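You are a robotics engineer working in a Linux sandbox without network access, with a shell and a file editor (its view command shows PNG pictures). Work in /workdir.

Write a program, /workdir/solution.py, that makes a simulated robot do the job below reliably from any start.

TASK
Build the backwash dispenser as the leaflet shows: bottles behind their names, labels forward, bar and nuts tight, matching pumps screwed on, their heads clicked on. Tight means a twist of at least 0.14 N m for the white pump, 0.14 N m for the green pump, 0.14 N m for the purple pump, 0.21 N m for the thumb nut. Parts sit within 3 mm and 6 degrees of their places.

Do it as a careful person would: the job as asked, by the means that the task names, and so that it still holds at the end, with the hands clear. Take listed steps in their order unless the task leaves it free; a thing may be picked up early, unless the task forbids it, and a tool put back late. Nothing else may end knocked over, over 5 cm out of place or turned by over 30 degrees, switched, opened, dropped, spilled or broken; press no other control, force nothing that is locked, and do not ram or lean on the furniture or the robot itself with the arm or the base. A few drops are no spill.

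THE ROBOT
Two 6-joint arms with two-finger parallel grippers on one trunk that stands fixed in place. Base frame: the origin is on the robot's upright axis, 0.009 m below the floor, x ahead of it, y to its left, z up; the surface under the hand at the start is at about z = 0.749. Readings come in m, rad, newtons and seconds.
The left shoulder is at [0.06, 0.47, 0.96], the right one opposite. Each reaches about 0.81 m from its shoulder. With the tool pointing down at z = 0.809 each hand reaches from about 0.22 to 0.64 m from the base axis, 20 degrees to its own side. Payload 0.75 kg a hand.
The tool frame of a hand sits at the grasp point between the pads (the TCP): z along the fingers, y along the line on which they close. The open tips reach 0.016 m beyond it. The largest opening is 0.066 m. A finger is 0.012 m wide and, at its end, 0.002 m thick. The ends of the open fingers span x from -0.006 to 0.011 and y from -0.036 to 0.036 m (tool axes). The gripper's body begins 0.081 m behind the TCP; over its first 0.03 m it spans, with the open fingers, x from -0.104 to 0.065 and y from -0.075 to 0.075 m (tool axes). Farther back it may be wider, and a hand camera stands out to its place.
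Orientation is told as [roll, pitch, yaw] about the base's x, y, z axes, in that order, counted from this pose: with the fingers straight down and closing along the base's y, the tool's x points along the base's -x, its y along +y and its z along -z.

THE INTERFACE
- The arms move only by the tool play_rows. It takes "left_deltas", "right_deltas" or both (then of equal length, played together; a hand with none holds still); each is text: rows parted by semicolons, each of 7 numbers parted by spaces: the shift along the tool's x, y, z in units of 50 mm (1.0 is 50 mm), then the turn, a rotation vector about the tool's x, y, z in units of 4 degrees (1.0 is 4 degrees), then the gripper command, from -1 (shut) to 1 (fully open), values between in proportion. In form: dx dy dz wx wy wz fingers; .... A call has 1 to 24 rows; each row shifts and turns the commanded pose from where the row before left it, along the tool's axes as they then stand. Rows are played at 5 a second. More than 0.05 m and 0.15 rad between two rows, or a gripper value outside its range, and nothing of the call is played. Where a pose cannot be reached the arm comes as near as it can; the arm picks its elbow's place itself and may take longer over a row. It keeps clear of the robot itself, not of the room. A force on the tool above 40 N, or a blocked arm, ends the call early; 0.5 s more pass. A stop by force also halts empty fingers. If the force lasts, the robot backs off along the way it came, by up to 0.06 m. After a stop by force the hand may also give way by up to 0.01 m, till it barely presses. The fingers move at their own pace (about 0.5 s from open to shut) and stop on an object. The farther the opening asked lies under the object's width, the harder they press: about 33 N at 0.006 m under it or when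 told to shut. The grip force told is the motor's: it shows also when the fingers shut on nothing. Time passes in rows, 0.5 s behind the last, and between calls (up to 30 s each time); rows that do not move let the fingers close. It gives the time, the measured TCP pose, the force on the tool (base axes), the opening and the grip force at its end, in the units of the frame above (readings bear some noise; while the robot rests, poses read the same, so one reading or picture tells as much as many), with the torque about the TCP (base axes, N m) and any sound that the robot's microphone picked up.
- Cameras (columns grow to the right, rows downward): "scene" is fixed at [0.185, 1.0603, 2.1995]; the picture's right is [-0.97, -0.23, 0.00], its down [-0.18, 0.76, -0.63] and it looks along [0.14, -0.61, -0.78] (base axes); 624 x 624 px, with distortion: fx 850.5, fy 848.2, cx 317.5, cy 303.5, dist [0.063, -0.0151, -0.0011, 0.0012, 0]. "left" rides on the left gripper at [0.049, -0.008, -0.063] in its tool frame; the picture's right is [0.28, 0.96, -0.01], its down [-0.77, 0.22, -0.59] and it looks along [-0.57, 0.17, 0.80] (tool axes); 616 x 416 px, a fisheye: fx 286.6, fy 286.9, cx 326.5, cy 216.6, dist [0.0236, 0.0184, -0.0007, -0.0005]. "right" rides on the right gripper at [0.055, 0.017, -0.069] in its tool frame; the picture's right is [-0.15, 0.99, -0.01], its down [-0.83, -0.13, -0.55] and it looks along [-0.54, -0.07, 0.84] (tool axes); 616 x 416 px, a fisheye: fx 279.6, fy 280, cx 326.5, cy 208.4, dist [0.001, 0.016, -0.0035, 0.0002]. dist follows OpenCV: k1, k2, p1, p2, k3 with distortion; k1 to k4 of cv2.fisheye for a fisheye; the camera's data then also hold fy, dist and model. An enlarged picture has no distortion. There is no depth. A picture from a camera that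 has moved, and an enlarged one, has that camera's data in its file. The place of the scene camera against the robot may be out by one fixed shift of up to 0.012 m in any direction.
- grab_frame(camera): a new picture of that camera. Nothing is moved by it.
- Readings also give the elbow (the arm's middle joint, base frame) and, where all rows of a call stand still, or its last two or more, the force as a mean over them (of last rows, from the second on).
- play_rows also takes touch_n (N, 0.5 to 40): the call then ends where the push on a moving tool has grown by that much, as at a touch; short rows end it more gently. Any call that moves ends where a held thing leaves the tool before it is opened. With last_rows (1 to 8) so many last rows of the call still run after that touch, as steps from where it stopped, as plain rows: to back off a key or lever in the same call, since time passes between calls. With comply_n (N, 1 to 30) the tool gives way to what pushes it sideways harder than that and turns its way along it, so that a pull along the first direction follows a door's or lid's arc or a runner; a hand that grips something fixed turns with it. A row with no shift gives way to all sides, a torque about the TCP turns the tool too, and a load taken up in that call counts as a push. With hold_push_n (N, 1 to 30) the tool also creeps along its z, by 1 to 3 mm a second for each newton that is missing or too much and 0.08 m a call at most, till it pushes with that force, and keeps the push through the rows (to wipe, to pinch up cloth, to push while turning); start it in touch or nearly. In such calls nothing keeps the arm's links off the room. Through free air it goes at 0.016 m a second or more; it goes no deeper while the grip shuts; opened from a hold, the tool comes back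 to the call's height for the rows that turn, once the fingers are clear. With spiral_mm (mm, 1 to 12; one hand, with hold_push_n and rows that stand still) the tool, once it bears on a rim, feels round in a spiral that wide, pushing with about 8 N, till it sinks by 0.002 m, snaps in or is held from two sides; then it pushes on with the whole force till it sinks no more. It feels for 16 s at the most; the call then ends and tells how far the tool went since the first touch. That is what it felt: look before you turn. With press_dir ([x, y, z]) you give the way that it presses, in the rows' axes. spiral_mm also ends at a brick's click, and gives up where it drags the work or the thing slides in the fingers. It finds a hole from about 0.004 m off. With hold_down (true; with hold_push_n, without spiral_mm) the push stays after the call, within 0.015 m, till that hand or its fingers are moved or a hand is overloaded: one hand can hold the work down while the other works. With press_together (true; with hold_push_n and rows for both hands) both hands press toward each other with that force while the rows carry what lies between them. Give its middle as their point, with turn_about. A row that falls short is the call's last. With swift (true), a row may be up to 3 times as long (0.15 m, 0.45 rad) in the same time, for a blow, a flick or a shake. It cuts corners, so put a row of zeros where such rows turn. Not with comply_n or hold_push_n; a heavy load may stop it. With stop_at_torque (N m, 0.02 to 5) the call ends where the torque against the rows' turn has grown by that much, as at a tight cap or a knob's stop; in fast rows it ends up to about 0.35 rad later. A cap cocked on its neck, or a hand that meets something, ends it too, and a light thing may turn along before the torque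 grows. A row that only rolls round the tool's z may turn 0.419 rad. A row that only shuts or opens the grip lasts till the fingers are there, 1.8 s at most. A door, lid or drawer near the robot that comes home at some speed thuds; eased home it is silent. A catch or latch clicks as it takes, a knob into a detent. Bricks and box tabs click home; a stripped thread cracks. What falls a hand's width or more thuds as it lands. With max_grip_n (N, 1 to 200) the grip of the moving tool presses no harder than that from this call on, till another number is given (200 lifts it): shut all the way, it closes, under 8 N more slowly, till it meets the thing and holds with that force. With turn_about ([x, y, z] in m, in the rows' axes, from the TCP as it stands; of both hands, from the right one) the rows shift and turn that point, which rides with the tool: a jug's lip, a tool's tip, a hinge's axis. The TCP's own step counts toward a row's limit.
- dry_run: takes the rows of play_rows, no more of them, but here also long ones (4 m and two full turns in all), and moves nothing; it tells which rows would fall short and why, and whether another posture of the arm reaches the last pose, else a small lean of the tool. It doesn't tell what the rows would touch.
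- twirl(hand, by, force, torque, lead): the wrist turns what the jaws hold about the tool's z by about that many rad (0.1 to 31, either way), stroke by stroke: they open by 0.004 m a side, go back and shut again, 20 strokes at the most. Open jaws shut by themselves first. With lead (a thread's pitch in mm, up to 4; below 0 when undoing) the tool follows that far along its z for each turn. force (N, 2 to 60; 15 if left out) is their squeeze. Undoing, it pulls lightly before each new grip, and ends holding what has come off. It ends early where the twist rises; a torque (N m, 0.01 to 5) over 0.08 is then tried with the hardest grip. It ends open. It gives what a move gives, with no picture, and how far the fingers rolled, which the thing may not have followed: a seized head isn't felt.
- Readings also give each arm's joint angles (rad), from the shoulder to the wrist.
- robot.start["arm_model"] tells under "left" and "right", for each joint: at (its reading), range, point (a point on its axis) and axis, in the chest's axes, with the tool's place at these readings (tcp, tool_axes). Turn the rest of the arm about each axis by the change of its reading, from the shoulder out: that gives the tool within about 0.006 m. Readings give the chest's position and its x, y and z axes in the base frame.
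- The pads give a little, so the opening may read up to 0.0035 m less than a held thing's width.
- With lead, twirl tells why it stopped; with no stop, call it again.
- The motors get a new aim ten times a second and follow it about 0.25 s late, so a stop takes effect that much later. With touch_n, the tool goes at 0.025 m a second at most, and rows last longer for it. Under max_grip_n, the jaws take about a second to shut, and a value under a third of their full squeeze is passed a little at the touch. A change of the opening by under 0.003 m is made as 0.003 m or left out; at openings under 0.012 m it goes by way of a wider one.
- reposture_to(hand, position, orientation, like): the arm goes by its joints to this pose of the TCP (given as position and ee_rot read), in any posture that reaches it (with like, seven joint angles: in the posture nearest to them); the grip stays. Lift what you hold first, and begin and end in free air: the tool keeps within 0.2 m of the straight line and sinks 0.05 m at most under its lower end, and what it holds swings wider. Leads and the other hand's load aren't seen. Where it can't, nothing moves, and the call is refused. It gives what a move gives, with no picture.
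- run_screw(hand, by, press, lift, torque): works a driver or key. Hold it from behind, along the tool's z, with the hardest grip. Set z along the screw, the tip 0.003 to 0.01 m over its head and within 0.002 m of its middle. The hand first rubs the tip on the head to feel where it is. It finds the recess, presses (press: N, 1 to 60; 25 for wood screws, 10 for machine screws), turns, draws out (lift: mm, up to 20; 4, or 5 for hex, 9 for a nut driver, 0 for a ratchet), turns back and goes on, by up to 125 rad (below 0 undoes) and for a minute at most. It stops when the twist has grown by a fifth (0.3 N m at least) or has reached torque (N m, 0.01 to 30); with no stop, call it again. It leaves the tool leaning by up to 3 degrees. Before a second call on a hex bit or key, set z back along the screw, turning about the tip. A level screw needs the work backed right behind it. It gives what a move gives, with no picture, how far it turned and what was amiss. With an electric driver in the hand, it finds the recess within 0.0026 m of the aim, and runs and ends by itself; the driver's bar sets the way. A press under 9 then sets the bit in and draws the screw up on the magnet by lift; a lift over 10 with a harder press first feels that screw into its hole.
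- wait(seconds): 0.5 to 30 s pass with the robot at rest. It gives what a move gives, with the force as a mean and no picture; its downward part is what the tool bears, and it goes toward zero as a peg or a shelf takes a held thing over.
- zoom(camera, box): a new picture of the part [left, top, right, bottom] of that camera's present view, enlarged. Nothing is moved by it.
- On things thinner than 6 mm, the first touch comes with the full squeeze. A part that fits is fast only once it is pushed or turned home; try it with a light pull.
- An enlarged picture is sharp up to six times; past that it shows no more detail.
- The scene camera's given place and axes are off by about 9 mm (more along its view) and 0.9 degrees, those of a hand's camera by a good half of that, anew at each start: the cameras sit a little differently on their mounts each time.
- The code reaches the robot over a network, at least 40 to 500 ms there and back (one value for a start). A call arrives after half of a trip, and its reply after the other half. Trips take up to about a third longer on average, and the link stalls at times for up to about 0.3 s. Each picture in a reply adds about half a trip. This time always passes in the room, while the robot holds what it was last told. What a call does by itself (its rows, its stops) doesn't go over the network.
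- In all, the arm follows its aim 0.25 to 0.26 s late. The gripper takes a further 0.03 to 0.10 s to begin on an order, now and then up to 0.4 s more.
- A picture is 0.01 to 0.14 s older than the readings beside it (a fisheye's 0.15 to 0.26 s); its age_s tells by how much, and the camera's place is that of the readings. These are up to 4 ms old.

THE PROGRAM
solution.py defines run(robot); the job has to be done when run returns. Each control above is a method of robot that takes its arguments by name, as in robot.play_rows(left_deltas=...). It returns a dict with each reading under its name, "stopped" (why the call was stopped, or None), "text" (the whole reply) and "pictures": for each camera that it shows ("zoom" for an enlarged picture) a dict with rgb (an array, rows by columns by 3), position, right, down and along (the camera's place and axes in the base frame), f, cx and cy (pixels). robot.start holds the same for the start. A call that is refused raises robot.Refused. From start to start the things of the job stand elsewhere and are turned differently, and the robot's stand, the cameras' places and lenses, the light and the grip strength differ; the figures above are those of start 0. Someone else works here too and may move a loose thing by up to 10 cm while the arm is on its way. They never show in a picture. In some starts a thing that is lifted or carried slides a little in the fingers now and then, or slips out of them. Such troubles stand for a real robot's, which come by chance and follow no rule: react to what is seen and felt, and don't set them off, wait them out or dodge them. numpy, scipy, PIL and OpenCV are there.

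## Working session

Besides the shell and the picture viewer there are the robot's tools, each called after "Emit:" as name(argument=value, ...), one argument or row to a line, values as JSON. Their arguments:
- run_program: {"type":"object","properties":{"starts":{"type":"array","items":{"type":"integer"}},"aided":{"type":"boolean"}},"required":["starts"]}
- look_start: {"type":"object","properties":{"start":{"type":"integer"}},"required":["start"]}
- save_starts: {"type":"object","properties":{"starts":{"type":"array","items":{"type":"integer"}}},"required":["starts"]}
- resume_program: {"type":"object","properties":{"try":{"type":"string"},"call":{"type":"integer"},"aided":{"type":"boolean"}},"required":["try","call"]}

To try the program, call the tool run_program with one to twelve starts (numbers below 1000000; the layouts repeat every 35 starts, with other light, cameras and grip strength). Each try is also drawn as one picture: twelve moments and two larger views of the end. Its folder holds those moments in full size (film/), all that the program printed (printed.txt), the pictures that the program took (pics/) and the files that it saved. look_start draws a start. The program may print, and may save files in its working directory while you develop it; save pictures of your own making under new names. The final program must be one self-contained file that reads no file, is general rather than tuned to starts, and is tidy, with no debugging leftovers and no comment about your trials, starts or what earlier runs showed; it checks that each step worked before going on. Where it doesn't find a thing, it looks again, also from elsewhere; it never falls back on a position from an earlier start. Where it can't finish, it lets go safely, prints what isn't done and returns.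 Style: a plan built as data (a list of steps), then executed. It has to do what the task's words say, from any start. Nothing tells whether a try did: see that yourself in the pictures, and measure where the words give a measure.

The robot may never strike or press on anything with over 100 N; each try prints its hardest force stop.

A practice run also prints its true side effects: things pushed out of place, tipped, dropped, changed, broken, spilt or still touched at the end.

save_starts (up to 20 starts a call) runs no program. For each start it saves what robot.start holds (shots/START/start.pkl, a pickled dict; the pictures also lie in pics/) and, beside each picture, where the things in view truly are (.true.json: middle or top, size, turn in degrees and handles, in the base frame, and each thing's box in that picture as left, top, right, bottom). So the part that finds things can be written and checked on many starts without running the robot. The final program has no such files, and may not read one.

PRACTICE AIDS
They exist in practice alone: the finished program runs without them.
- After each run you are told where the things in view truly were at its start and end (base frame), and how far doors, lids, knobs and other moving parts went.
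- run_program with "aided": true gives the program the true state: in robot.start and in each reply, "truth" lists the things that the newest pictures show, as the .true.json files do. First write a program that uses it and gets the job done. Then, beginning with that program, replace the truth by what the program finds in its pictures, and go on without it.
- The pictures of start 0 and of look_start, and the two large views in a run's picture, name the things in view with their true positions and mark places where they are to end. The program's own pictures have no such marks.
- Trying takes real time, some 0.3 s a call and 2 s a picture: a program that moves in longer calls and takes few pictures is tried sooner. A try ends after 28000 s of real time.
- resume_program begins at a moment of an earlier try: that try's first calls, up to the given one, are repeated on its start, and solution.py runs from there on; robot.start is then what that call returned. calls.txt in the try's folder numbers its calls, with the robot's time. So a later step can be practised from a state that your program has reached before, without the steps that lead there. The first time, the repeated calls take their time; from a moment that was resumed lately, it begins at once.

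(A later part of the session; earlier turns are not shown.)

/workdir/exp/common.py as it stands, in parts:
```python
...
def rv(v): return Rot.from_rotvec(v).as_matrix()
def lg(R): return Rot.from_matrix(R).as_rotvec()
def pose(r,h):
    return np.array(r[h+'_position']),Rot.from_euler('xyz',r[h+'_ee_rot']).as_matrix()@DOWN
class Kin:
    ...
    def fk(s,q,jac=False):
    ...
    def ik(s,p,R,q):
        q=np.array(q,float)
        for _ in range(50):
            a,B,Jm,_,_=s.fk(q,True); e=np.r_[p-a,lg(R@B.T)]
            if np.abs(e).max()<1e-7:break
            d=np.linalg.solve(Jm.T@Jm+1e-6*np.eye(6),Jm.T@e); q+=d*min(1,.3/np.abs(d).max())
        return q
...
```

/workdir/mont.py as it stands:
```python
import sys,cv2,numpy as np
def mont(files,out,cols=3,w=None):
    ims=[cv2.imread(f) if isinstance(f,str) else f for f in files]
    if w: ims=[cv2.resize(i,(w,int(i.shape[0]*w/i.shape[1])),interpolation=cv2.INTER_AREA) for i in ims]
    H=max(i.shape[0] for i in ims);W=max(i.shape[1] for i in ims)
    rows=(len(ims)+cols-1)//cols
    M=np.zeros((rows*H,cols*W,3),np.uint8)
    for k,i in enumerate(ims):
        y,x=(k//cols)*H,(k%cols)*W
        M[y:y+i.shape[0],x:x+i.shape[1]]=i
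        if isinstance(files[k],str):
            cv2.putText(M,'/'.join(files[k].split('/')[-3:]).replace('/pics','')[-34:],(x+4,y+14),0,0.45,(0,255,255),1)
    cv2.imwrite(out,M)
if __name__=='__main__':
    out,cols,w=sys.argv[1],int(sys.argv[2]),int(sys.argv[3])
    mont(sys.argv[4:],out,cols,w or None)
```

View /workdir/v/a.png

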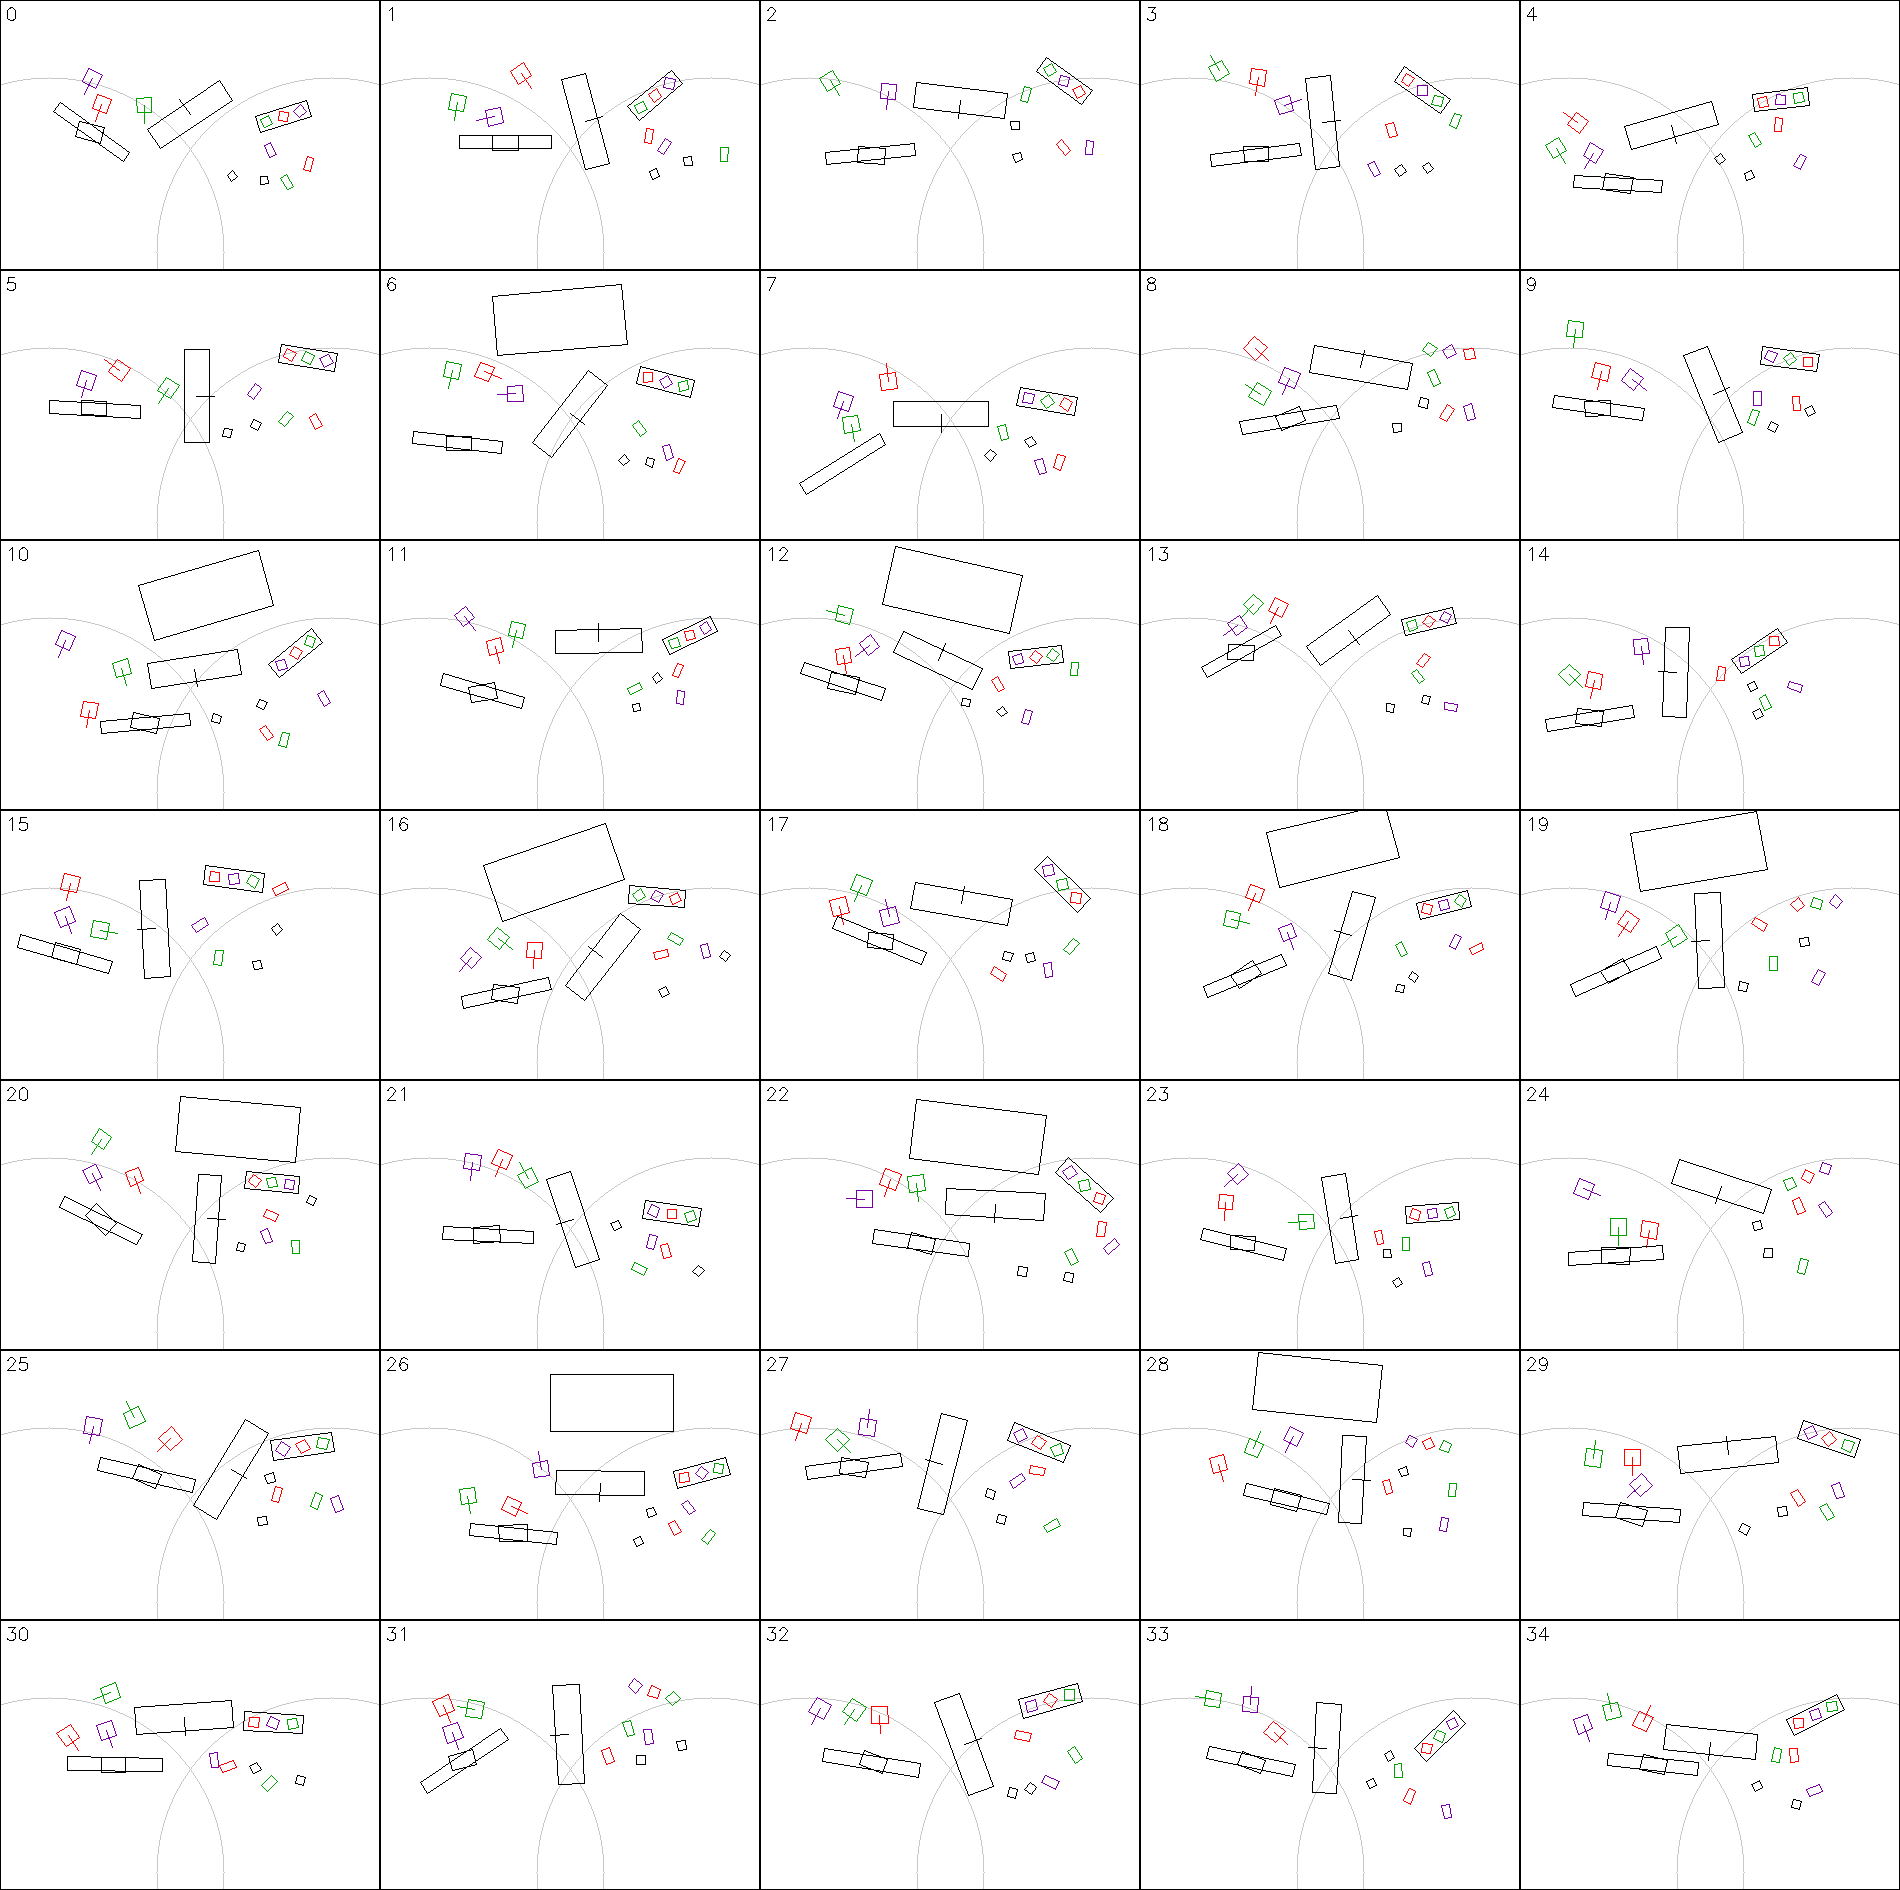

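```bash
cd /workdir && rm v/*.png; df -h . | tail -1; python3 mont.py v/a.png 4 400 runs/005_start{0,12,29}/pics/0{01,05,12,33}_zoom.png; cat runs/005_start0/pics/005_zoom.json
```

```text
/dev/vda        252G  1.8G   80G   3% /[ WARN:0@0.006] global loadsave.cpp:275 findDecoder imread_('runs/005_start0/pics/001_zoom.png'): can't open/read file: check file path/integrity
[ WARN:0@0.006] global loadsave.cpp:275 findDecoder imread_('runs/005_start0/pics/005_zoom.png'): can't open/read file: check file path/integrity
[ WARN:0@0.006] global loadsave.cpp:275 findDecoder imread_('runs/005_start0/pics/012_zoom.png'): can't open/read file: check file path/integrity
[ WARN:0@0.006] global loadsave.cpp:275 findDecoder imread_('runs/005_start0/pics/033_zoom.png'): can't open/read file: check file path/integrity
[ WARN:0@0.006] global loadsave.cpp:275 findDecoder imread_('runs/005_start12/pics/001_zoom.png'): can't open/read file: check file path/integrity
[ WARN:0@0.006] global loadsave.cpp:275 findDecoder imread_('runs/005_start12/pics/005_zoom.png'): can't open/read file: check file path/integrity
[ WARN:0@0.006] global loadsave.cpp:275 findDecoder imread_('runs/005_start12/pics/012_zoom.png'): can't open/read file: check file path/integrity
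[ WARN:0@0.016] global loadsave.cpp:275 findDecoder imread_('runs/005_start29/pics/001_zoom.png'): can't open/read file: check file path/integrity
[ WARN:0@0.016] global loadsave.cpp:275 findDecoder imread_('runs/005_start29/pics/005_zoom.png'): can't open/read file: check file path/integrity
[ WARN:0@0.016] global loadsave.cpp:275 findDecoder imread_('runs/005_start29/pics/012_zoom.png'): can't open/read file: check file path/integrity
[ WARN:0@0.016] global loadsave.cpp:275 findDecoder imread_('runs/005_start29/pics/033_zoom.png'): can't open/read file: check file path/integrity
Traceback (most recent call last):
  File "/workdir/mont.py", line 16, in <module>
    mont(sys.argv[4:],out,cols,w or None)
    ~~~~^^^^^^^^^^^^^^^^^^^^^^^^^^^^^^^^^
  File "/workdir/mont.py", line 4, in mont
    if w: ims=[cv2.resize(i,(w,int(i.shape[0]*w/i.shape[1])),interpolation=cv2.INTER_AREA) for i in ims]
                                   ^^^^^^^
AttributeError: 'NoneType' object has no attribute 'shape'
cat: runs/005_start0/pics/005_zoom.json: No such file or directory
```

View /workdir/v/a.png

```text
The path /workdir/v/a.png does not exist. Please provide a valid path.
```

```bash
cd /workdir && ls runs/005_start0/pics | head -14 | tr '\n' ' '; F=""; for s in 0 12 29; do F="$F $(ls runs/005_start$s/pics/*zoom.png | sed -n '1p;3p;9p;33p')"; done; python3 mont.py v/a.png 4 400 $F; cat $(ls runs/005_start0/pics/*zoom.json | sed -n 3p)
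```

```text
000_left.json 000_left.png 000_right.json 000_right.png 000_scene.json 000_scene.png 004_zoom.json 004_zoom.png 006_zoom.json 006_zoom.png 008_zoom.json 008_zoom.png 011_zoom.json 011_zoom.png {"position": [0.2855, 0.2983, 1.0683], "right": [-0.0344, 0.9087, -0.4159], "down": [0.8585, 0.24, 0.4533], "along": [0.5118, -0.3414, -0.7885], "f": 297.0, "cx": 347.7, "cy": 326.9, "age_s": 0.172}
```

View /workdir/v/a.png

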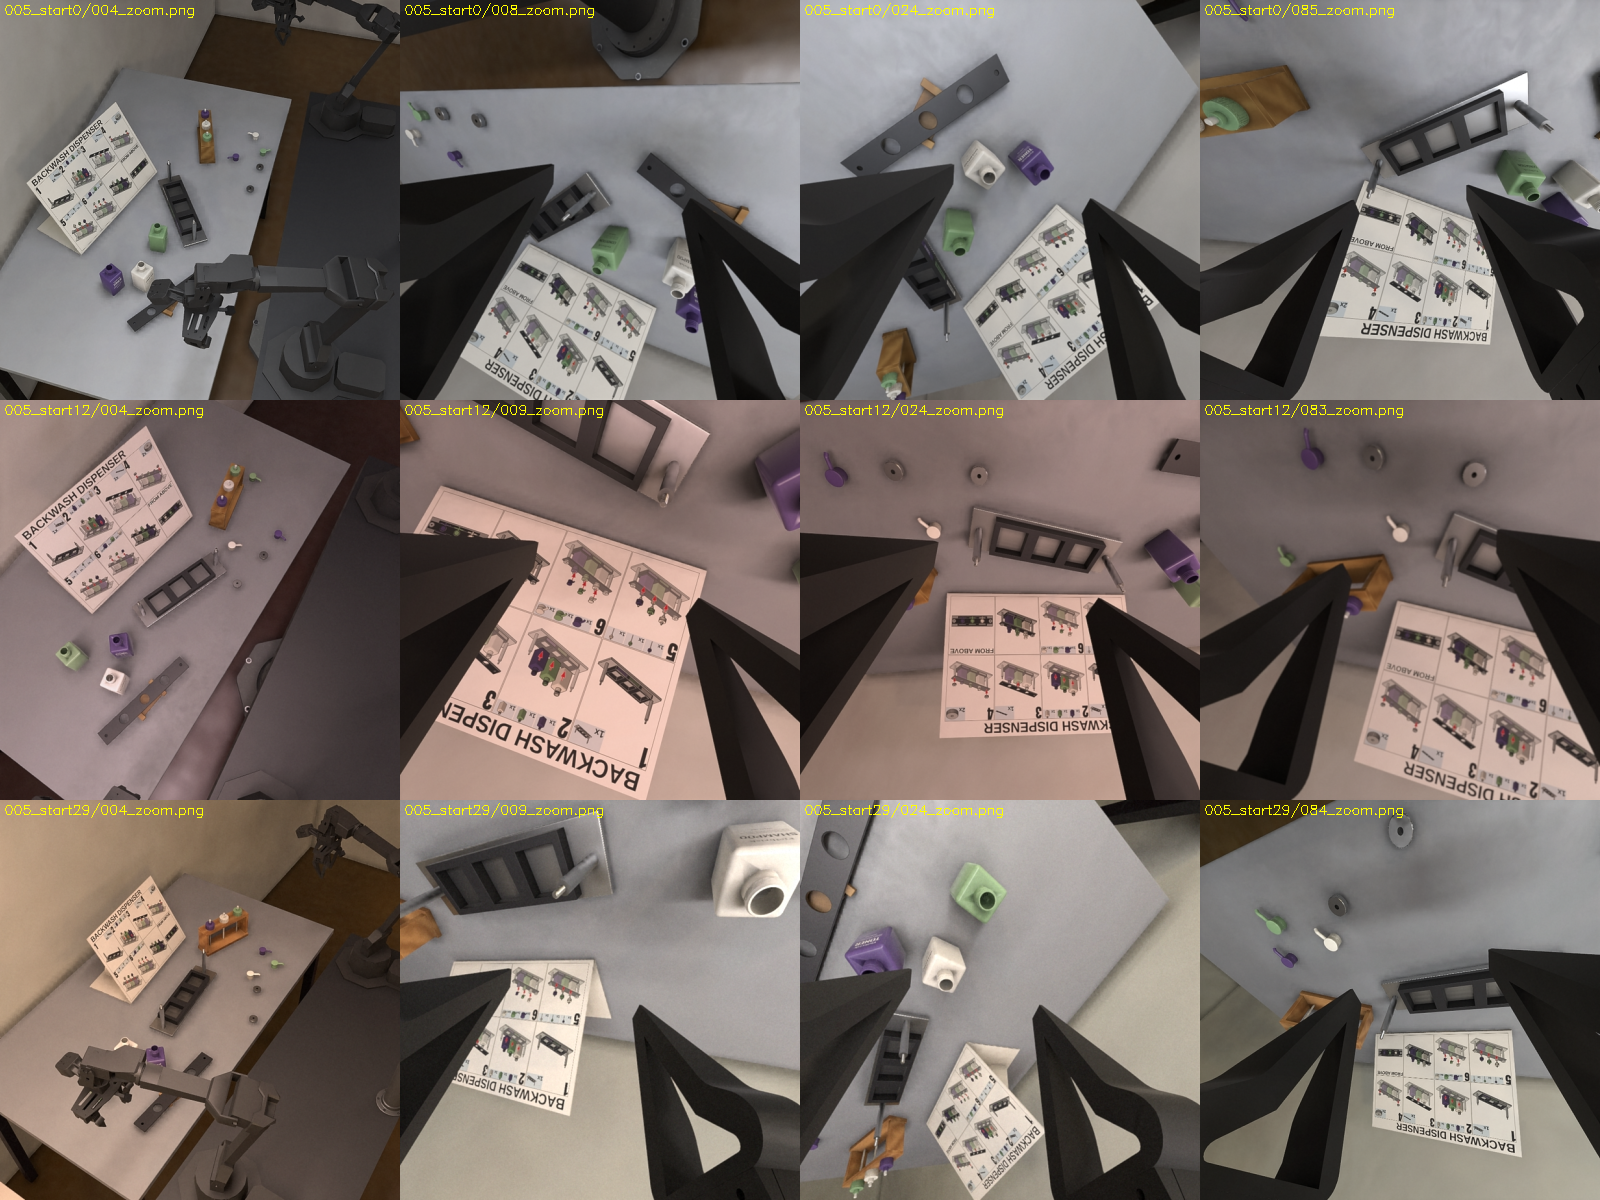

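```bash
cd /workdir && cat > exp/sfm.py <<'EOF'
import sys; sys.path.insert(0,'/workdir/exp')
from common import *
import cv2, scipy.sparse as sp
from scipy.sparse.csgraph import connected_components
def camR(p): return Rot.from_matrix(np.array([p['right'],p['down'],p['along']]).T).as_matrix()
def skew(v):
    S=np.zeros(v.shape[:-1]+(3,3)); S[...,0,1]=-v[...,2];S[...,0,2]=v[...,1];S[...,1,2]=-v[...,0]; return S-np.swapaxes(S,-1,-2)
def ba(C,R,F,X,ci,pi,uv,C0,R0,its,sig,wp=1/.02,wr=1/.1):
    n=len(C);m=len(X)
    for it in range(its):
        d=X[pi]-C[ci]; x=np.einsum('nji,nj->ni',R[ci],d); z=np.maximum(x[:,2],.02)
        e=(x[:,:2]/z[:,None]-uv)*F[ci][:,None]; r=np.linalg.norm(e,axis=1)
        w=1/np.sqrt(1+(r/sig)**2)/.25
        P=np.zeros((len(e),2,3));P[:,0,0]=P[:,1,1]=1/z;P[:,:,2]=-x[:,:2]/z[:,None]**2;P*=(F[ci]*w)[:,None,None]
        Jx=P@np.swapaxes(R[ci],1,2); Jc=np.concatenate([-Jx,Jx@skew(d)],2); ew=e*w[:,None]
        V=np.zeros((m,3,3))+np.eye(3)*1e1; np.add.at(V,pi,np.swapaxes(Jx,1,2)@Jx); gx=np.zeros((m,3)); np.add.at(gx,pi,np.einsum('nij,ni->nj',Jx,ew))
        U=np.zeros((n,6,6)); np.add.at(U,ci,np.swapaxes(Jc,1,2)@Jc); gc=np.zeros((n,6)); np.add.at(gc,ci,np.einsum('nij,ni->nj',Jc,ew))
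        Wb=np.swapaxes(Jc,1,2)@Jx
        rr=(ci[:,None,None]*6+np.arange(6)[None,:,None]+np.zeros((1,1,3),int)).ravel(); cc=(pi[:,None,None]*3+np.arange(3)[None,None]+np.zeros((1,6,1),int)).ravel()
        Vi=np.linalg.inv(V); W=sp.csr_matrix((Wb.ravel(),(rr,cc)),(6*n,3*m)); Y=sp.csr_matrix(((Wb@Vi[pi]).ravel(),(rr,cc)),(6*n,3*m))
        S=sp.block_diag(list(U)).toarray()-(Y@W.T).toarray(); g=gc.ravel()-Y@gx.ravel()
        pw=np.tile([wp]*3+[wr]*3,n)**2; pe=np.c_[C-C0,lg(R@np.swapaxes(R0,1,2))].ravel()
        dc=-np.linalg.solve(S+np.diag(pw),g+pw*pe); dx=-np.einsum('nij,nj->ni',Vi,gx+(W.T@dc).reshape(-1,3)); dc=dc.reshape(-1,6)
        C=C+dc[:,:3];R=rv(dc[:,3:])@R;X=X+dx
    return C,R,X,r,S
def main(run):
    st,log=pickle.load(open(run+'/log.pkl','rb')); log=log[1:]
    sift=cv2.SIFT_create(1500,contrastThreshold=.02,enable_precise_upscale=True); fe=[]
    masks={h:cv2.erode((np.max([cv2.cvtColor(p['rgb'],cv2.COLOR_RGB2GRAY) for k,r,p in log if k==h],0)>95).astype(np.uint8),np.ones((11,11))) for h in('left','right')}
    for h,r,p in log:
        k,d=sift.detectAndCompute(cv2.cvtColor(p['rgb'],cv2.COLOR_RGB2GRAY),masks[h])
        fe.append(((np.array([x.pt for x in k])-[p['cx'],p['cy']])/p['f'],d))
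    C0=np.array([p['position'] for h,r,p in log]);R0=np.array([camR(p) for h,r,p in log]);F=np.array([p['f'] for h,r,p in log])
    off=np.cumsum([0]+[len(f[0]) for f in fe]); E=[]; bf=cv2.BFMatcher()
    for i in range(len(fe)):
        for j in np.argsort(np.linalg.norm(C0-C0[i],axis=1))[1:20]:
            if j<i: continue
            m=np.array([(a.queryIdx,a.trainIdx) for a,b in bf.knnMatch(fe[i][1],fe[j][1],2) if a.distance<.7*b.distance])
            if len(m)<20: continue
            _,ok=cv2.findEssentialMat(fe[i][0][m[:,0]],fe[j][0][m[:,1]],np.eye(3),cv2.RANSAC,.999,.8/300)
            if ok.sum()>=20: E.append(m[ok.ravel()>0]+[off[i],off[j]])
    E=np.vstack(E); N=off[-1]; _,lab=connected_components(sp.coo_matrix((np.ones(len(E)),E.T),(N,N)),directed=False)
    ci=np.repeat(np.arange(len(fe)),np.diff(off)); uv=np.vstack([f[0] for f in fe])
    def sel(ok,ci,lab,uv):
        ci,lab,uv=ci[ok],lab[ok],uv[ok]; ok=np.bincount(lab)[lab]>=4; u,l=np.unique(lab[ok],return_inverse=True); return ci[ok],l,uv[ok],u
    ci,pi,uv,_=sel(np.ones(N,bool),ci,lab,uv)
    d=np.einsum('nij,nj->ni',R0[ci],np.c_[uv,np.ones(len(uv))]);d/=np.linalg.norm(d,axis=1)[:,None]
    A=np.eye(3)-d[:,:,None]*d[:,None]; M=np.zeros((pi.max()+1,3,3))+np.eye(3)*.02;b=np.zeros((pi.max()+1,3))+np.array([.7,0,.8])*.02;np.add.at(M,pi,A);np.add.at(b,pi,np.einsum('nij,nj->ni',A,C0[ci]))
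    X=np.linalg.solve(M,b[...,None])[...,0]; C,R=C0,R0
    for sig in(10,3,1,.5,.4):
        C,R,X,r,S=ba(C,R,F,X,ci,pi,uv,C0,R0,6,sig,wp=1/.02 if sig<3 else 1e3)
        print(sig,len(r),np.median(r)); ci,pi,uv,u=sel(r<sig*4,ci,pi,uv);X=X[u]
    print(np.bincount(ci))
    pickle.dump((st,[(h,r) for h,r,p in log],C0,R0,C,R,S,X),open(run+'/sfm.pkl','wb'))
if __name__=='__main__':
    for r in sys.argv[1:]: main(r)
EOF
time python3 exp/sfm.py runs/005_start{0,12,29}
cat > exp/fit.py <<'EOF'
import sys; sys.path.insert(0,'/workdir/exp')
from common import *
from scipy.optimize import least_squares
np.set_printoptions(precision=1)
def grav(K,q):
    p,R,Jm,A,P=K.fk(q,True)
    cs=[(1,(P[1]+P[2])/2,1.5),(2,(P[2]+P[3])/2,1.0),(3,P[4],.5),(4,P[5],.4),(5,p-R[:,2]*.1,.7)]
    return np.array([sum(A[j]@np.cross(c-P[j],[0,0,-9.81*m]) for l,c,m in cs if l>=j) for j in range(6)])
for run in sys.argv[1:]:
    st,log,C0,R0,C,R,S,X=pickle.load(open(run+'/sfm.pkl','rb')); n=len(log)
    K={h:Kin(st,h) for h in('left','right')}
    Q=np.array([np.array(r[h+'_joint angles'])[J] for h,r in log]); G=np.array([grav(K[h],q) for (h,r),q in zip(log,Q)])
    D=np.array([r['qc']-q for (h,r),q in zip(log,Q)]); 
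    for h in K:
        m=np.array([k==h for k,r in log]); D[m]-=(D[m].max(0)+D[m].min(0))/2
    D=np.sign(D)
    F0=[K[h].fk(q) for (h,r),q in zip(log,Q)]
    cov=np.linalg.inv(S+np.eye(6*n)*100); 
    W=np.linalg.cholesky(np.linalg.inv(cov*2+np.diag(np.tile([.0002]*3+[.0005]*3,n))**2)).T
    def err(x):
        out=[]
        for i,(h,r) in enumerate(log):
            y=x[:30] if h=='left' else x[30:60]
            p1,R1=K[h].fk(Q[i]+y[:6]+y[6:12]*G[i]+y[18:24]*D[i]+y[24:30]*(Q[i]-K[h].at)); p0,r0=F0[i]
            c=p1+R1@(r0.T@(C0[i]-p0)+y[12:15]); Rc=R1@rv(y[15:18])@r0.T@R0[i]
            g=rv(x[63:66]); o=np.array([.4,0,1.05])
            out.append(np.r_[c-(g@(C[i]-o)*(1+x[66])+o+x[60:63]),lg(Rc@(g@R[i]).T)])
        return np.array(out)
    for name,sg in(('off',[.05]*6+[1e-6]*6+[.005]*3+[.01]*3+[1e-6]*12),('off+grav',[.05]*6+[.01]*6+[.005]*3+[.01]*3+[1e-6]*12),('+back',[.05]*6+[.01]*6+[.005]*3+[.01]*3+[.01]*6+[1e-6]*6),('+gain',[.05]*6+[.01]*6+[.005]*3+[.01]*3+[.01]*6+[.02]*6)):
        sg=np.r_[sg,sg,[.1]*7]
        s=least_squares(lambda u:np.r_[W@err(u*sg).ravel(),u],np.zeros(67),method='lm',max_nfev=400); x=s.x*sg; e=err(x)
        print(run,name,'chi2 %.0f/%d'%(2*s.cost,6*n),'med',np.median(np.abs(e),0)*1.5e3)
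        if name in('+back','+gain'):
            for y in(x[:30],x[30:60]): print('  off',y[:6]*1e3,'grav',y[6:12]*1e3,'cam',y[12:18]*1e3,'\n    back',y[18:24]*1e3,'gain',y[24:]*1e3)
    print('raw pos err',((C-C0)*1e3)[:26].mean(0),((C-C0)*1e3)[:26].std(0),((C-C0)*1e3)[26:].mean(0),'G',G.mean(0),G.std(0))
EOF
time python3 exp/fit.py runs/005_start{0,12,29}
```

```text
10 12409 0.6359468646438418
3 11058 0.2876016884565932
1 10326 0.2117792198923109
0.5 9794 0.18192118230938184
0.4 9623 0.1712053806048676
[316 339 325 371 232 106  26 320 139  66 235 334 197 185 334 174 441  57 113 314 284 243 214 351 191 206 139 137  24 208 210 272 203 188  45   8 114 239 143  83  55  70  55  91 183 157 118 145  64
 122 197 116]
10 19730 0.5572150026416566
3 17678 0.31148252661403486
1 16406 0.25096508870898815
0.5 16040 0.22700406189060424
0.4 15677 0.21494407156657996
[294 352 275  85 210  93 112 323  97 162 206 195 294 180 364 137 309 118 224 245 266 246 236 365 101 242 130 488 406 655 614 508 160  54 366 506 419 289 224 326 539 457 189 403 422 468 313 343 580
 156 358 299]
10 11868 0.7189268451866866
3 10545 0.33434070054619547
1 9770 0.24770231164817197
0.5 9191 0.2090730161207903
0.4 8909 0.19632922929052263
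[168 276 165 137 157  14 194 211 176  78 155 134 117 326 119 333  50 124 286 217 265 248 126 284  22 298  76 161 142 235 231 237  37 121 108 113 177 154 154 115 211 226  58  79 284 157 142 144 197
 145  73 262]
runs/005_start0 off chi2 580/312 med [  7.7  21.1  56.2  37.9 172.6   2.1]
runs/005_start0 off+grav chi2 506/312 med [ 10.9  20.6  51.4   8.4 149.4  11.9]
runs/005_start0 +back chi2 482/312 med [ 11.7  20.3  48.    8.1 137.1  12.7]
  off [ 30.6  11.1  -3.6 -84.9   3.  -18.4] grav [0.  0.1 0.3 3.3 3.  0.1] cam [ 1.3 -5.1  0.7 -0.6 -4.7  2.4] 
    back [ 0.2 -0.2 -0.2  0.5 -0.1  0.2] gain [-0. -0.  0.  0.  0.  0.]
  off [ 23.5   8.6   2.1 -70.5  -9.2   8.2] grav [ 0.  -0.2  1.2  0.4 -0.4  0.1] cam [ 0.2  2.7 -1.7  1.7 11.6 -0. ] 
    back [-0.  -0.2 -0.1  0.1  0.   0. ] gain [-0.  0.  0.  0. -0.  0.]
runs/005_start0 +gain chi2 391/312 med [ 21.1  24.8  41.3   2.6 103.    6.5]
  off [ 29.9  12.6 -10.  -85.1   3.7 -18.1] grav [0.  0.3 0.7 6.9 6.6 0. ] cam [ 1.7 -5.   0.5 -0.3 -4.9  2.6] 
    back [ 0.3 -0.2 -0.2  0.8 -0.1  0.1] gain [-0.3  2.4  5.3  3.2  4.4  0.5]
  off [ 22.5   7.    3.3 -70.3  -8.6   7.6] grav [0.  0.2 0.8 6.1 2.6 0. ] cam [ 0.8  2.5 -1.5  1.7 11.3 -0.1] 
    back [-0.  -0.1 -0.   0.1  0.  -0. ] gain [0.7 3.1 6.8 4.9 4.4 0.7]
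raw pos err [-2.1 -2.3 -1.1] [2.7 3.6 3.6] [2.1 2.3 1.1] G [ 0.  10.3  5.8 -0.1  0.2 -0. ] [0.  2.9 0.2 0.4 0.2 0. ]
runs/005_start12 off chi2 548/312 med [34.9 23.8 14.  42.  87.2 38. ]
runs/005_start12 off+grav chi2 504/312 med [36.3 23.5 10.1 23.8 83.  38.5]
runs/005_start12 +back chi2 462/312 med [34.4 22.2  9.4 28.  76.5 33.9]
  off [  4.    0.4  -0.2 -10.   48.6  47.4] grav [ 0.   0.  -0.6  0.1 -0.   0.1] cam [-5.6 -4.4  5.8  4.1 -3.9 -2.3] 
    back [ 0.3 -0.1 -0.1 -0.3 -0.3  0.1] gain [ 0.  0. -0.  0. -0. -0.]
  off [-16.6  -7.1  13.8  51.2  37.8 -40. ] grav [ 0.   0.1 -1.6 -0.3 -0.3  0.2] cam [-7.  -1.9  2.1  0.4 -5.4 -3. ] 
    back [-0.3 -0.2 -0.1 -0.   0.1 -0.3] gain [ 0. -0. -0. -0.  0. -0.]
runs/005_start12 +gain chi2 354/312 med [41.  21.  15.2 45.9 96.1 18.2]
  off [ 4.7  4.4  3.  -9.1 47.3 47.8] grav [ 0.  -0.5 -0.9  4.7 -3.7  0. ] cam [-5.8 -4.4  5.7  3.7 -3.8 -2.2] 
    back [ 0.3 -0.  -0.  -0.6 -0.2  0.1] gain [-1.8 -0.3 -4.   4.7 -3.9 -0.3]
  off [-15.9  -8.2  21.   50.7  36.5 -40.2] grav [ 0.   0.  -2.3 -6.4 -0.9  0.1] cam [-7.6 -1.8  2.1  0.  -4.9 -2.8] 
    back [-0.3 -0.2  0.   0.  -0.  -0.3] gain [-0.4 -5.1 -6.2 -5.7 -2.7 -0.8]
raw pos err [ 0.8  1.2 -1.7] [4.2 3.  3.7] [-0.8 -1.2  1.7] G [ 0.  10.5  5.8 -0.   0.2  0. ] [0.  3.  0.3 0.4 0.2 0. ]
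runs/005_start29 off chi2 360/312 med [20.5 20.9  8.8 19.8  5.6 49. ]
runs/005_start29 off+grav chi2 335/312 med [13.7 15.8  9.9 23.6  3.3 30.6]
runs/005_start29 +back chi2 323/312 med [12.8 14.7 10.2 21.1  6.3 30.2]
  off [-8.9 -5.8 -0.4 28.5 20.2  7. ] grav [ 0.   0.1 -0.   1.4  1.6 -0. ] cam [ 5.6  0.7 -8.7 -6.   1.  -1.4] 
    back [ 0.  -0.1 -0.2  0.1  0.1 -0. ] gain [ 0.  0.  0. -0. -0. -0.]
  off [  6.8   2.1  -5.  -23.5  28.6  -6. ] grav [ 0.  -0.  -0.3 -1.2  0.8 -0. ] cam [-3.2  1.8  2.8 -7.  -1.1 -0.5] 
    back [-0.1 -0.2 -0.1 -0.3  0.  -0.1] gain [ 0.  0. -0. -0.  0. -0.]
runs/005_start29 +gain chi2 313/312 med [15.4 17.9 11.2  9.3 10.8 40.4]
  off [-9.2  0.8 -5.2 28.4 19.6  6.5] grav [ 0.  -0.4  0.8 -0.4  0.4  0.1] cam [ 5.4  0.7 -8.7 -6.1  1.  -1.3] 
    back [ 0.  -0.1 -0.2  0.1  0.3 -0. ] gain [-0.5  3.9 -0.3 -1.6 -0.9 -0.5]
  off [  6.7   2.   -3.1 -23.8  28.5  -6.2] grav [ 0.  -0.  -0.6 -5.9  2.4 -0. ] cam [-3.3  1.8  2.9 -7.  -1.1 -0.5] 
    back [-0.1 -0.2 -0.1 -0.3  0.1 -0.1] gain [-0.2 -0.5  0.  -4.4  1.1 -0.2]
raw pos err [-0.5  1.2  5.2] [3.5 2.  2.1] [ 0.5 -1.2 -5.2] G [ 0.  10.4  5.8 -0.   0.2  0. ] [0.  3.  0.3 0.4 0.2 0. ]
real	0m43.908s
user	0m50.209s
sys	0m1.986s

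real	1m52.680s
user	1m53.099s
sys	0m0.032s
```

```bash
cd /workdir && cat > /tmp/n.py <<'EOF'
import sys; sys.path.insert(0,'/workdir/exp')
from common import *
np.set_printoptions(precision=2)
for run in sys.argv[1:]:
    st,log,C0,R0,C,R,S,X=pickle.load(open(run+'/sfm.pkl','rb'))
    for hh in('left','right'):
        K=Kin(st,hh); out=[]
        idx=[i for i,(h,r) in enumerate(log) if h==hh]
        A=[]
        for i in idx:
            r=log[i][1]; q=np.array(r[hh+'_joint angles'])[J]; p,Rr=pose(r,hh); pf,Rf=K.fk(q)
            A.append((pf-p,lg(Rf@Rr.T),Rr.T@(C0[i]-p),Rr.T@R0[i],Rf.T@R0[i],R0[i].T@(C0[i]-p),K.ik(p,Rr,q)-q))
        f=lambda k:np.array([a[k] for a in A])
        def rs(M): m=Rot.from_matrix(M).mean().as_matrix(); return lg(M@m.T).std(0)*1e3
        print(hh,'fk-p',f(0).mean(0)*1e3,f(0).std(0)*1e3,'fk-R',f(1).std(0)*1e3,'campos',f(2).std(0)*1e3,'camR/ee',rs(f(3)),'camR/fk',rs(f(4)),'tcp in cam',f(5).std(0)*1e3,'ik-q',f(6).mean(0)*1e3,f(6).std(0)*1e3)
    print(np.array([r[h+'_ee_rot'] for h,r in log[:8]]).tolist())
    print([r[h+'_joint angles'] for h,r in log[:4]])
    np.set_printoptions(precision=0)
    for hh in('left','right'):
        D=np.array([r['qc']-np.array(r[h+'_joint angles'])[J] for h,r in log if h==hh]); Q=np.array([r['qc'] for h,r in log if h==hh]); V=np.diff(Q,axis=0)
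        for j in range(6):
            print(hh,j,'+',np.sort(D[1:,j][V[:,j]>.03])[::2]*1e3,'-',np.sort(D[1:,j][V[:,j]<-.03])[::2]*1e3)
    np.set_printoptions(precision=2)
EOF
python3 /tmp/n.py runs/005_start{0,29}
```

```text
left fk-p [0.14 0.06 0.07] [0.27 0.24 0.38] fk-R [0.8  1.26 0.85] campos [0.15 0.13 0.19] camR/ee [0.71 0.89 0.63] camR/fk [1.1  1.   0.71] tcp in cam [0.11 0.17 0.19] ik-q [ 0.37 -0.13  0.3  -0.14  0.11 -0.06] [0.72 1.14 2.04 0.86 1.57 1.13]
right fk-p [0.14 0.09 0.14] [0.26 0.22 0.39] fk-R [1.05 1.12 0.99] campos [0.14 0.13 0.15] camR/ee [0.85 0.67 0.7 ] camR/fk [1.05 0.99 0.84] tcp in cam [0.12 0.16 0.12] ik-q [-0.03 -0.35  0.94  0.18 -0.32 -0.06] [0.55 1.   1.15 0.8  1.15 1.18]
[[-0.505, 0.024, -0.082], [-0.45, -0.015, -0.265], [-0.752, -0.195, -0.447], [-0.197, -0.37, -0.393], [-0.092, -0.381, -0.213], [0.082, -0.246, -1.241], [-0.25, -0.447, -1.56], [0.276, 0.08, -1.337]]
[[0.325, -0.126, 0.0, 1.785, 0.503, 1.398, 0.18], [0.398, -0.126, 0.0, 1.957, 0.466, 1.265, -0.005], [-0.082, 0.215, 0.0, 1.517, 0.728, 1.676, -0.627], [0.532, 0.51, 0.0, 1.101, 0.159, 1.143, 0.065]]
left 0 + [-0.  1.  2.  3.  4.  9. 14.] - [-2.  0.  2.  2.  3.  5.]
left 1 + [ 8. 10. 11. 16. 22. 32.] - [-34. -30. -24. -23. -19. -16.]
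left 2 + [-21.  -6.  -5.   1.   3.   5.   7.] - [-48. -27. -21. -17. -11.  -2.]
left 3 + [-14. -10.  -7.  -6.  -5.] - [-19. -15. -12. -10.  -7.  -2.  -2.]
left 4 + [-0.  4.  5. 10. 11. 19.] - [-17.  -7.  -2.   1.   2.   4.]
left 5 + [-1.  3.  4.  7. 10. 13.] - [-8. -3. -0.  2.  3. 10.]
right 0 + [-10.  -2.  -1.   1.   3.   3.] - [-7. -4. -3. -1. -1.  2.  4.]
right 1 + [-20.   6.   9.  10.  11.  14.  22.] - [-36. -29. -24. -22. -13. -10.]
right 2 + [-12.  -4.   3.   6.   9.  19.] - [-35. -11.  -8.  -8.  -6.  -2.  23.]
right 3 + [-6. -4.  2.  4.  6.  9.] - [-7. -2. -1.  0.  3.  5.  7.]
right 4 + [-1.  2.  3.  6. 14.] - [-25. -13. -11.  -5.  -4.  -1.   4.]
right 5 + [-12.  -4.   1.   1.   4.   6.   8.] - [-13.  -7.  -5.  -5.  -1.   1.]
left fk-p [ 0.01 -0.08 -0.01] [0.3  0.25 0.39] fk-R [1.16 0.97 0.95] campos [0.18 0.13 0.18] camR/ee [0.76 0.83 0.49] camR/fk [0.9  0.98 0.89] tcp in cam [0.13 0.21 0.14] ik-q [-0.09 -0.34  0.64  0.04 -0.46 -0.51] [0.67 0.78 1.26 1.07 1.18 1.04]
right fk-p [ 0.05 -0.07  0.02] [0.28 0.24 0.34] fk-R [0.75 0.86 1.25] campos [0.15 0.16 0.11] camR/ee [0.62 0.59 0.68] camR/fk [0.7  0.9  0.94] tcp in cam [0.16 0.13 0.14] ik-q [ 0.22  0.04 -0.01 -0.1   0.06  0.12] [0.66 0.99 1.39 0.63 1.02 1.15]
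[[-0.757, -0.192, -0.447], [-0.197, -0.372, -0.391], [-0.096, -0.379, -0.211], [0.112, -0.47, -1.916], [0.077, -0.246, -1.24], [-0.253, -0.449, -1.564], [0.503, 0.147, -1.834], [0.295, 0.066, -1.337]]
[[-0.094, 0.218, 0.0, 1.522, 0.726, 1.684, -0.641], [0.534, 0.508, 0.0, 1.107, 0.159, 1.138, 0.066], [0.932, -0.199, 0.0, 1.792, -0.185, 1.201, 0.74], [0.061, 0.141, 0.0, 1.546, 0.482, 1.487, -1.878]]
left 0 + [1. 2. 3. 6. 7. 7. 8.] - [-2.  1.  3.  5.  7.  8.]
left 1 + [ 7. 10. 11. 14. 17. 20.] - [-38. -28. -22. -18. -17. -14.  -6.]
left 2 + [-20.  -5.  -1.  -0.   1.   2.] - [-24. -17. -14. -13.  -9.  -6.  -4.]
left 3 + [-16. -14. -12.  -7.  -1.] - [-25. -15. -13. -12. -10.  -6.  -5.]
left 4 + [0. 1. 2. 4. 6. 8.] - [-20.  -5.  -3.  -3.  -1.  10.]
left 5 + [ 0.  4.  4.  5.  6.  8. 13.] - [-3.  4.  7.  7. 15. 18.]
right 0 + [-1.  0.  1.  2.  4.  8.] - [-5. -5. -4. -3.  1.  2.]
right 1 + [-3.  4.  6.  6.  6. 13.] - [-40. -31. -23. -19. -13. -12. -10.]
right 2 + [ 1.  4.  5.  6.  7. 12. 20.] - [-18. -12.  -7.  -6.  -2.   6.]
right 3 + [-15.  -4.   1.   5.   6.   7.  10.] - [-13.  -6.  -2.   0.   3.   5.]
right 4 + [-10.  -3.  -2.   1.   6.] - [-10.  -8.  -7.  -6.  -3.  -2.]
right 5 + [-0.  1.  3.  3.  4.  5.  6. 11.] - [-10.  -3.   1.   3.  11.]
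```

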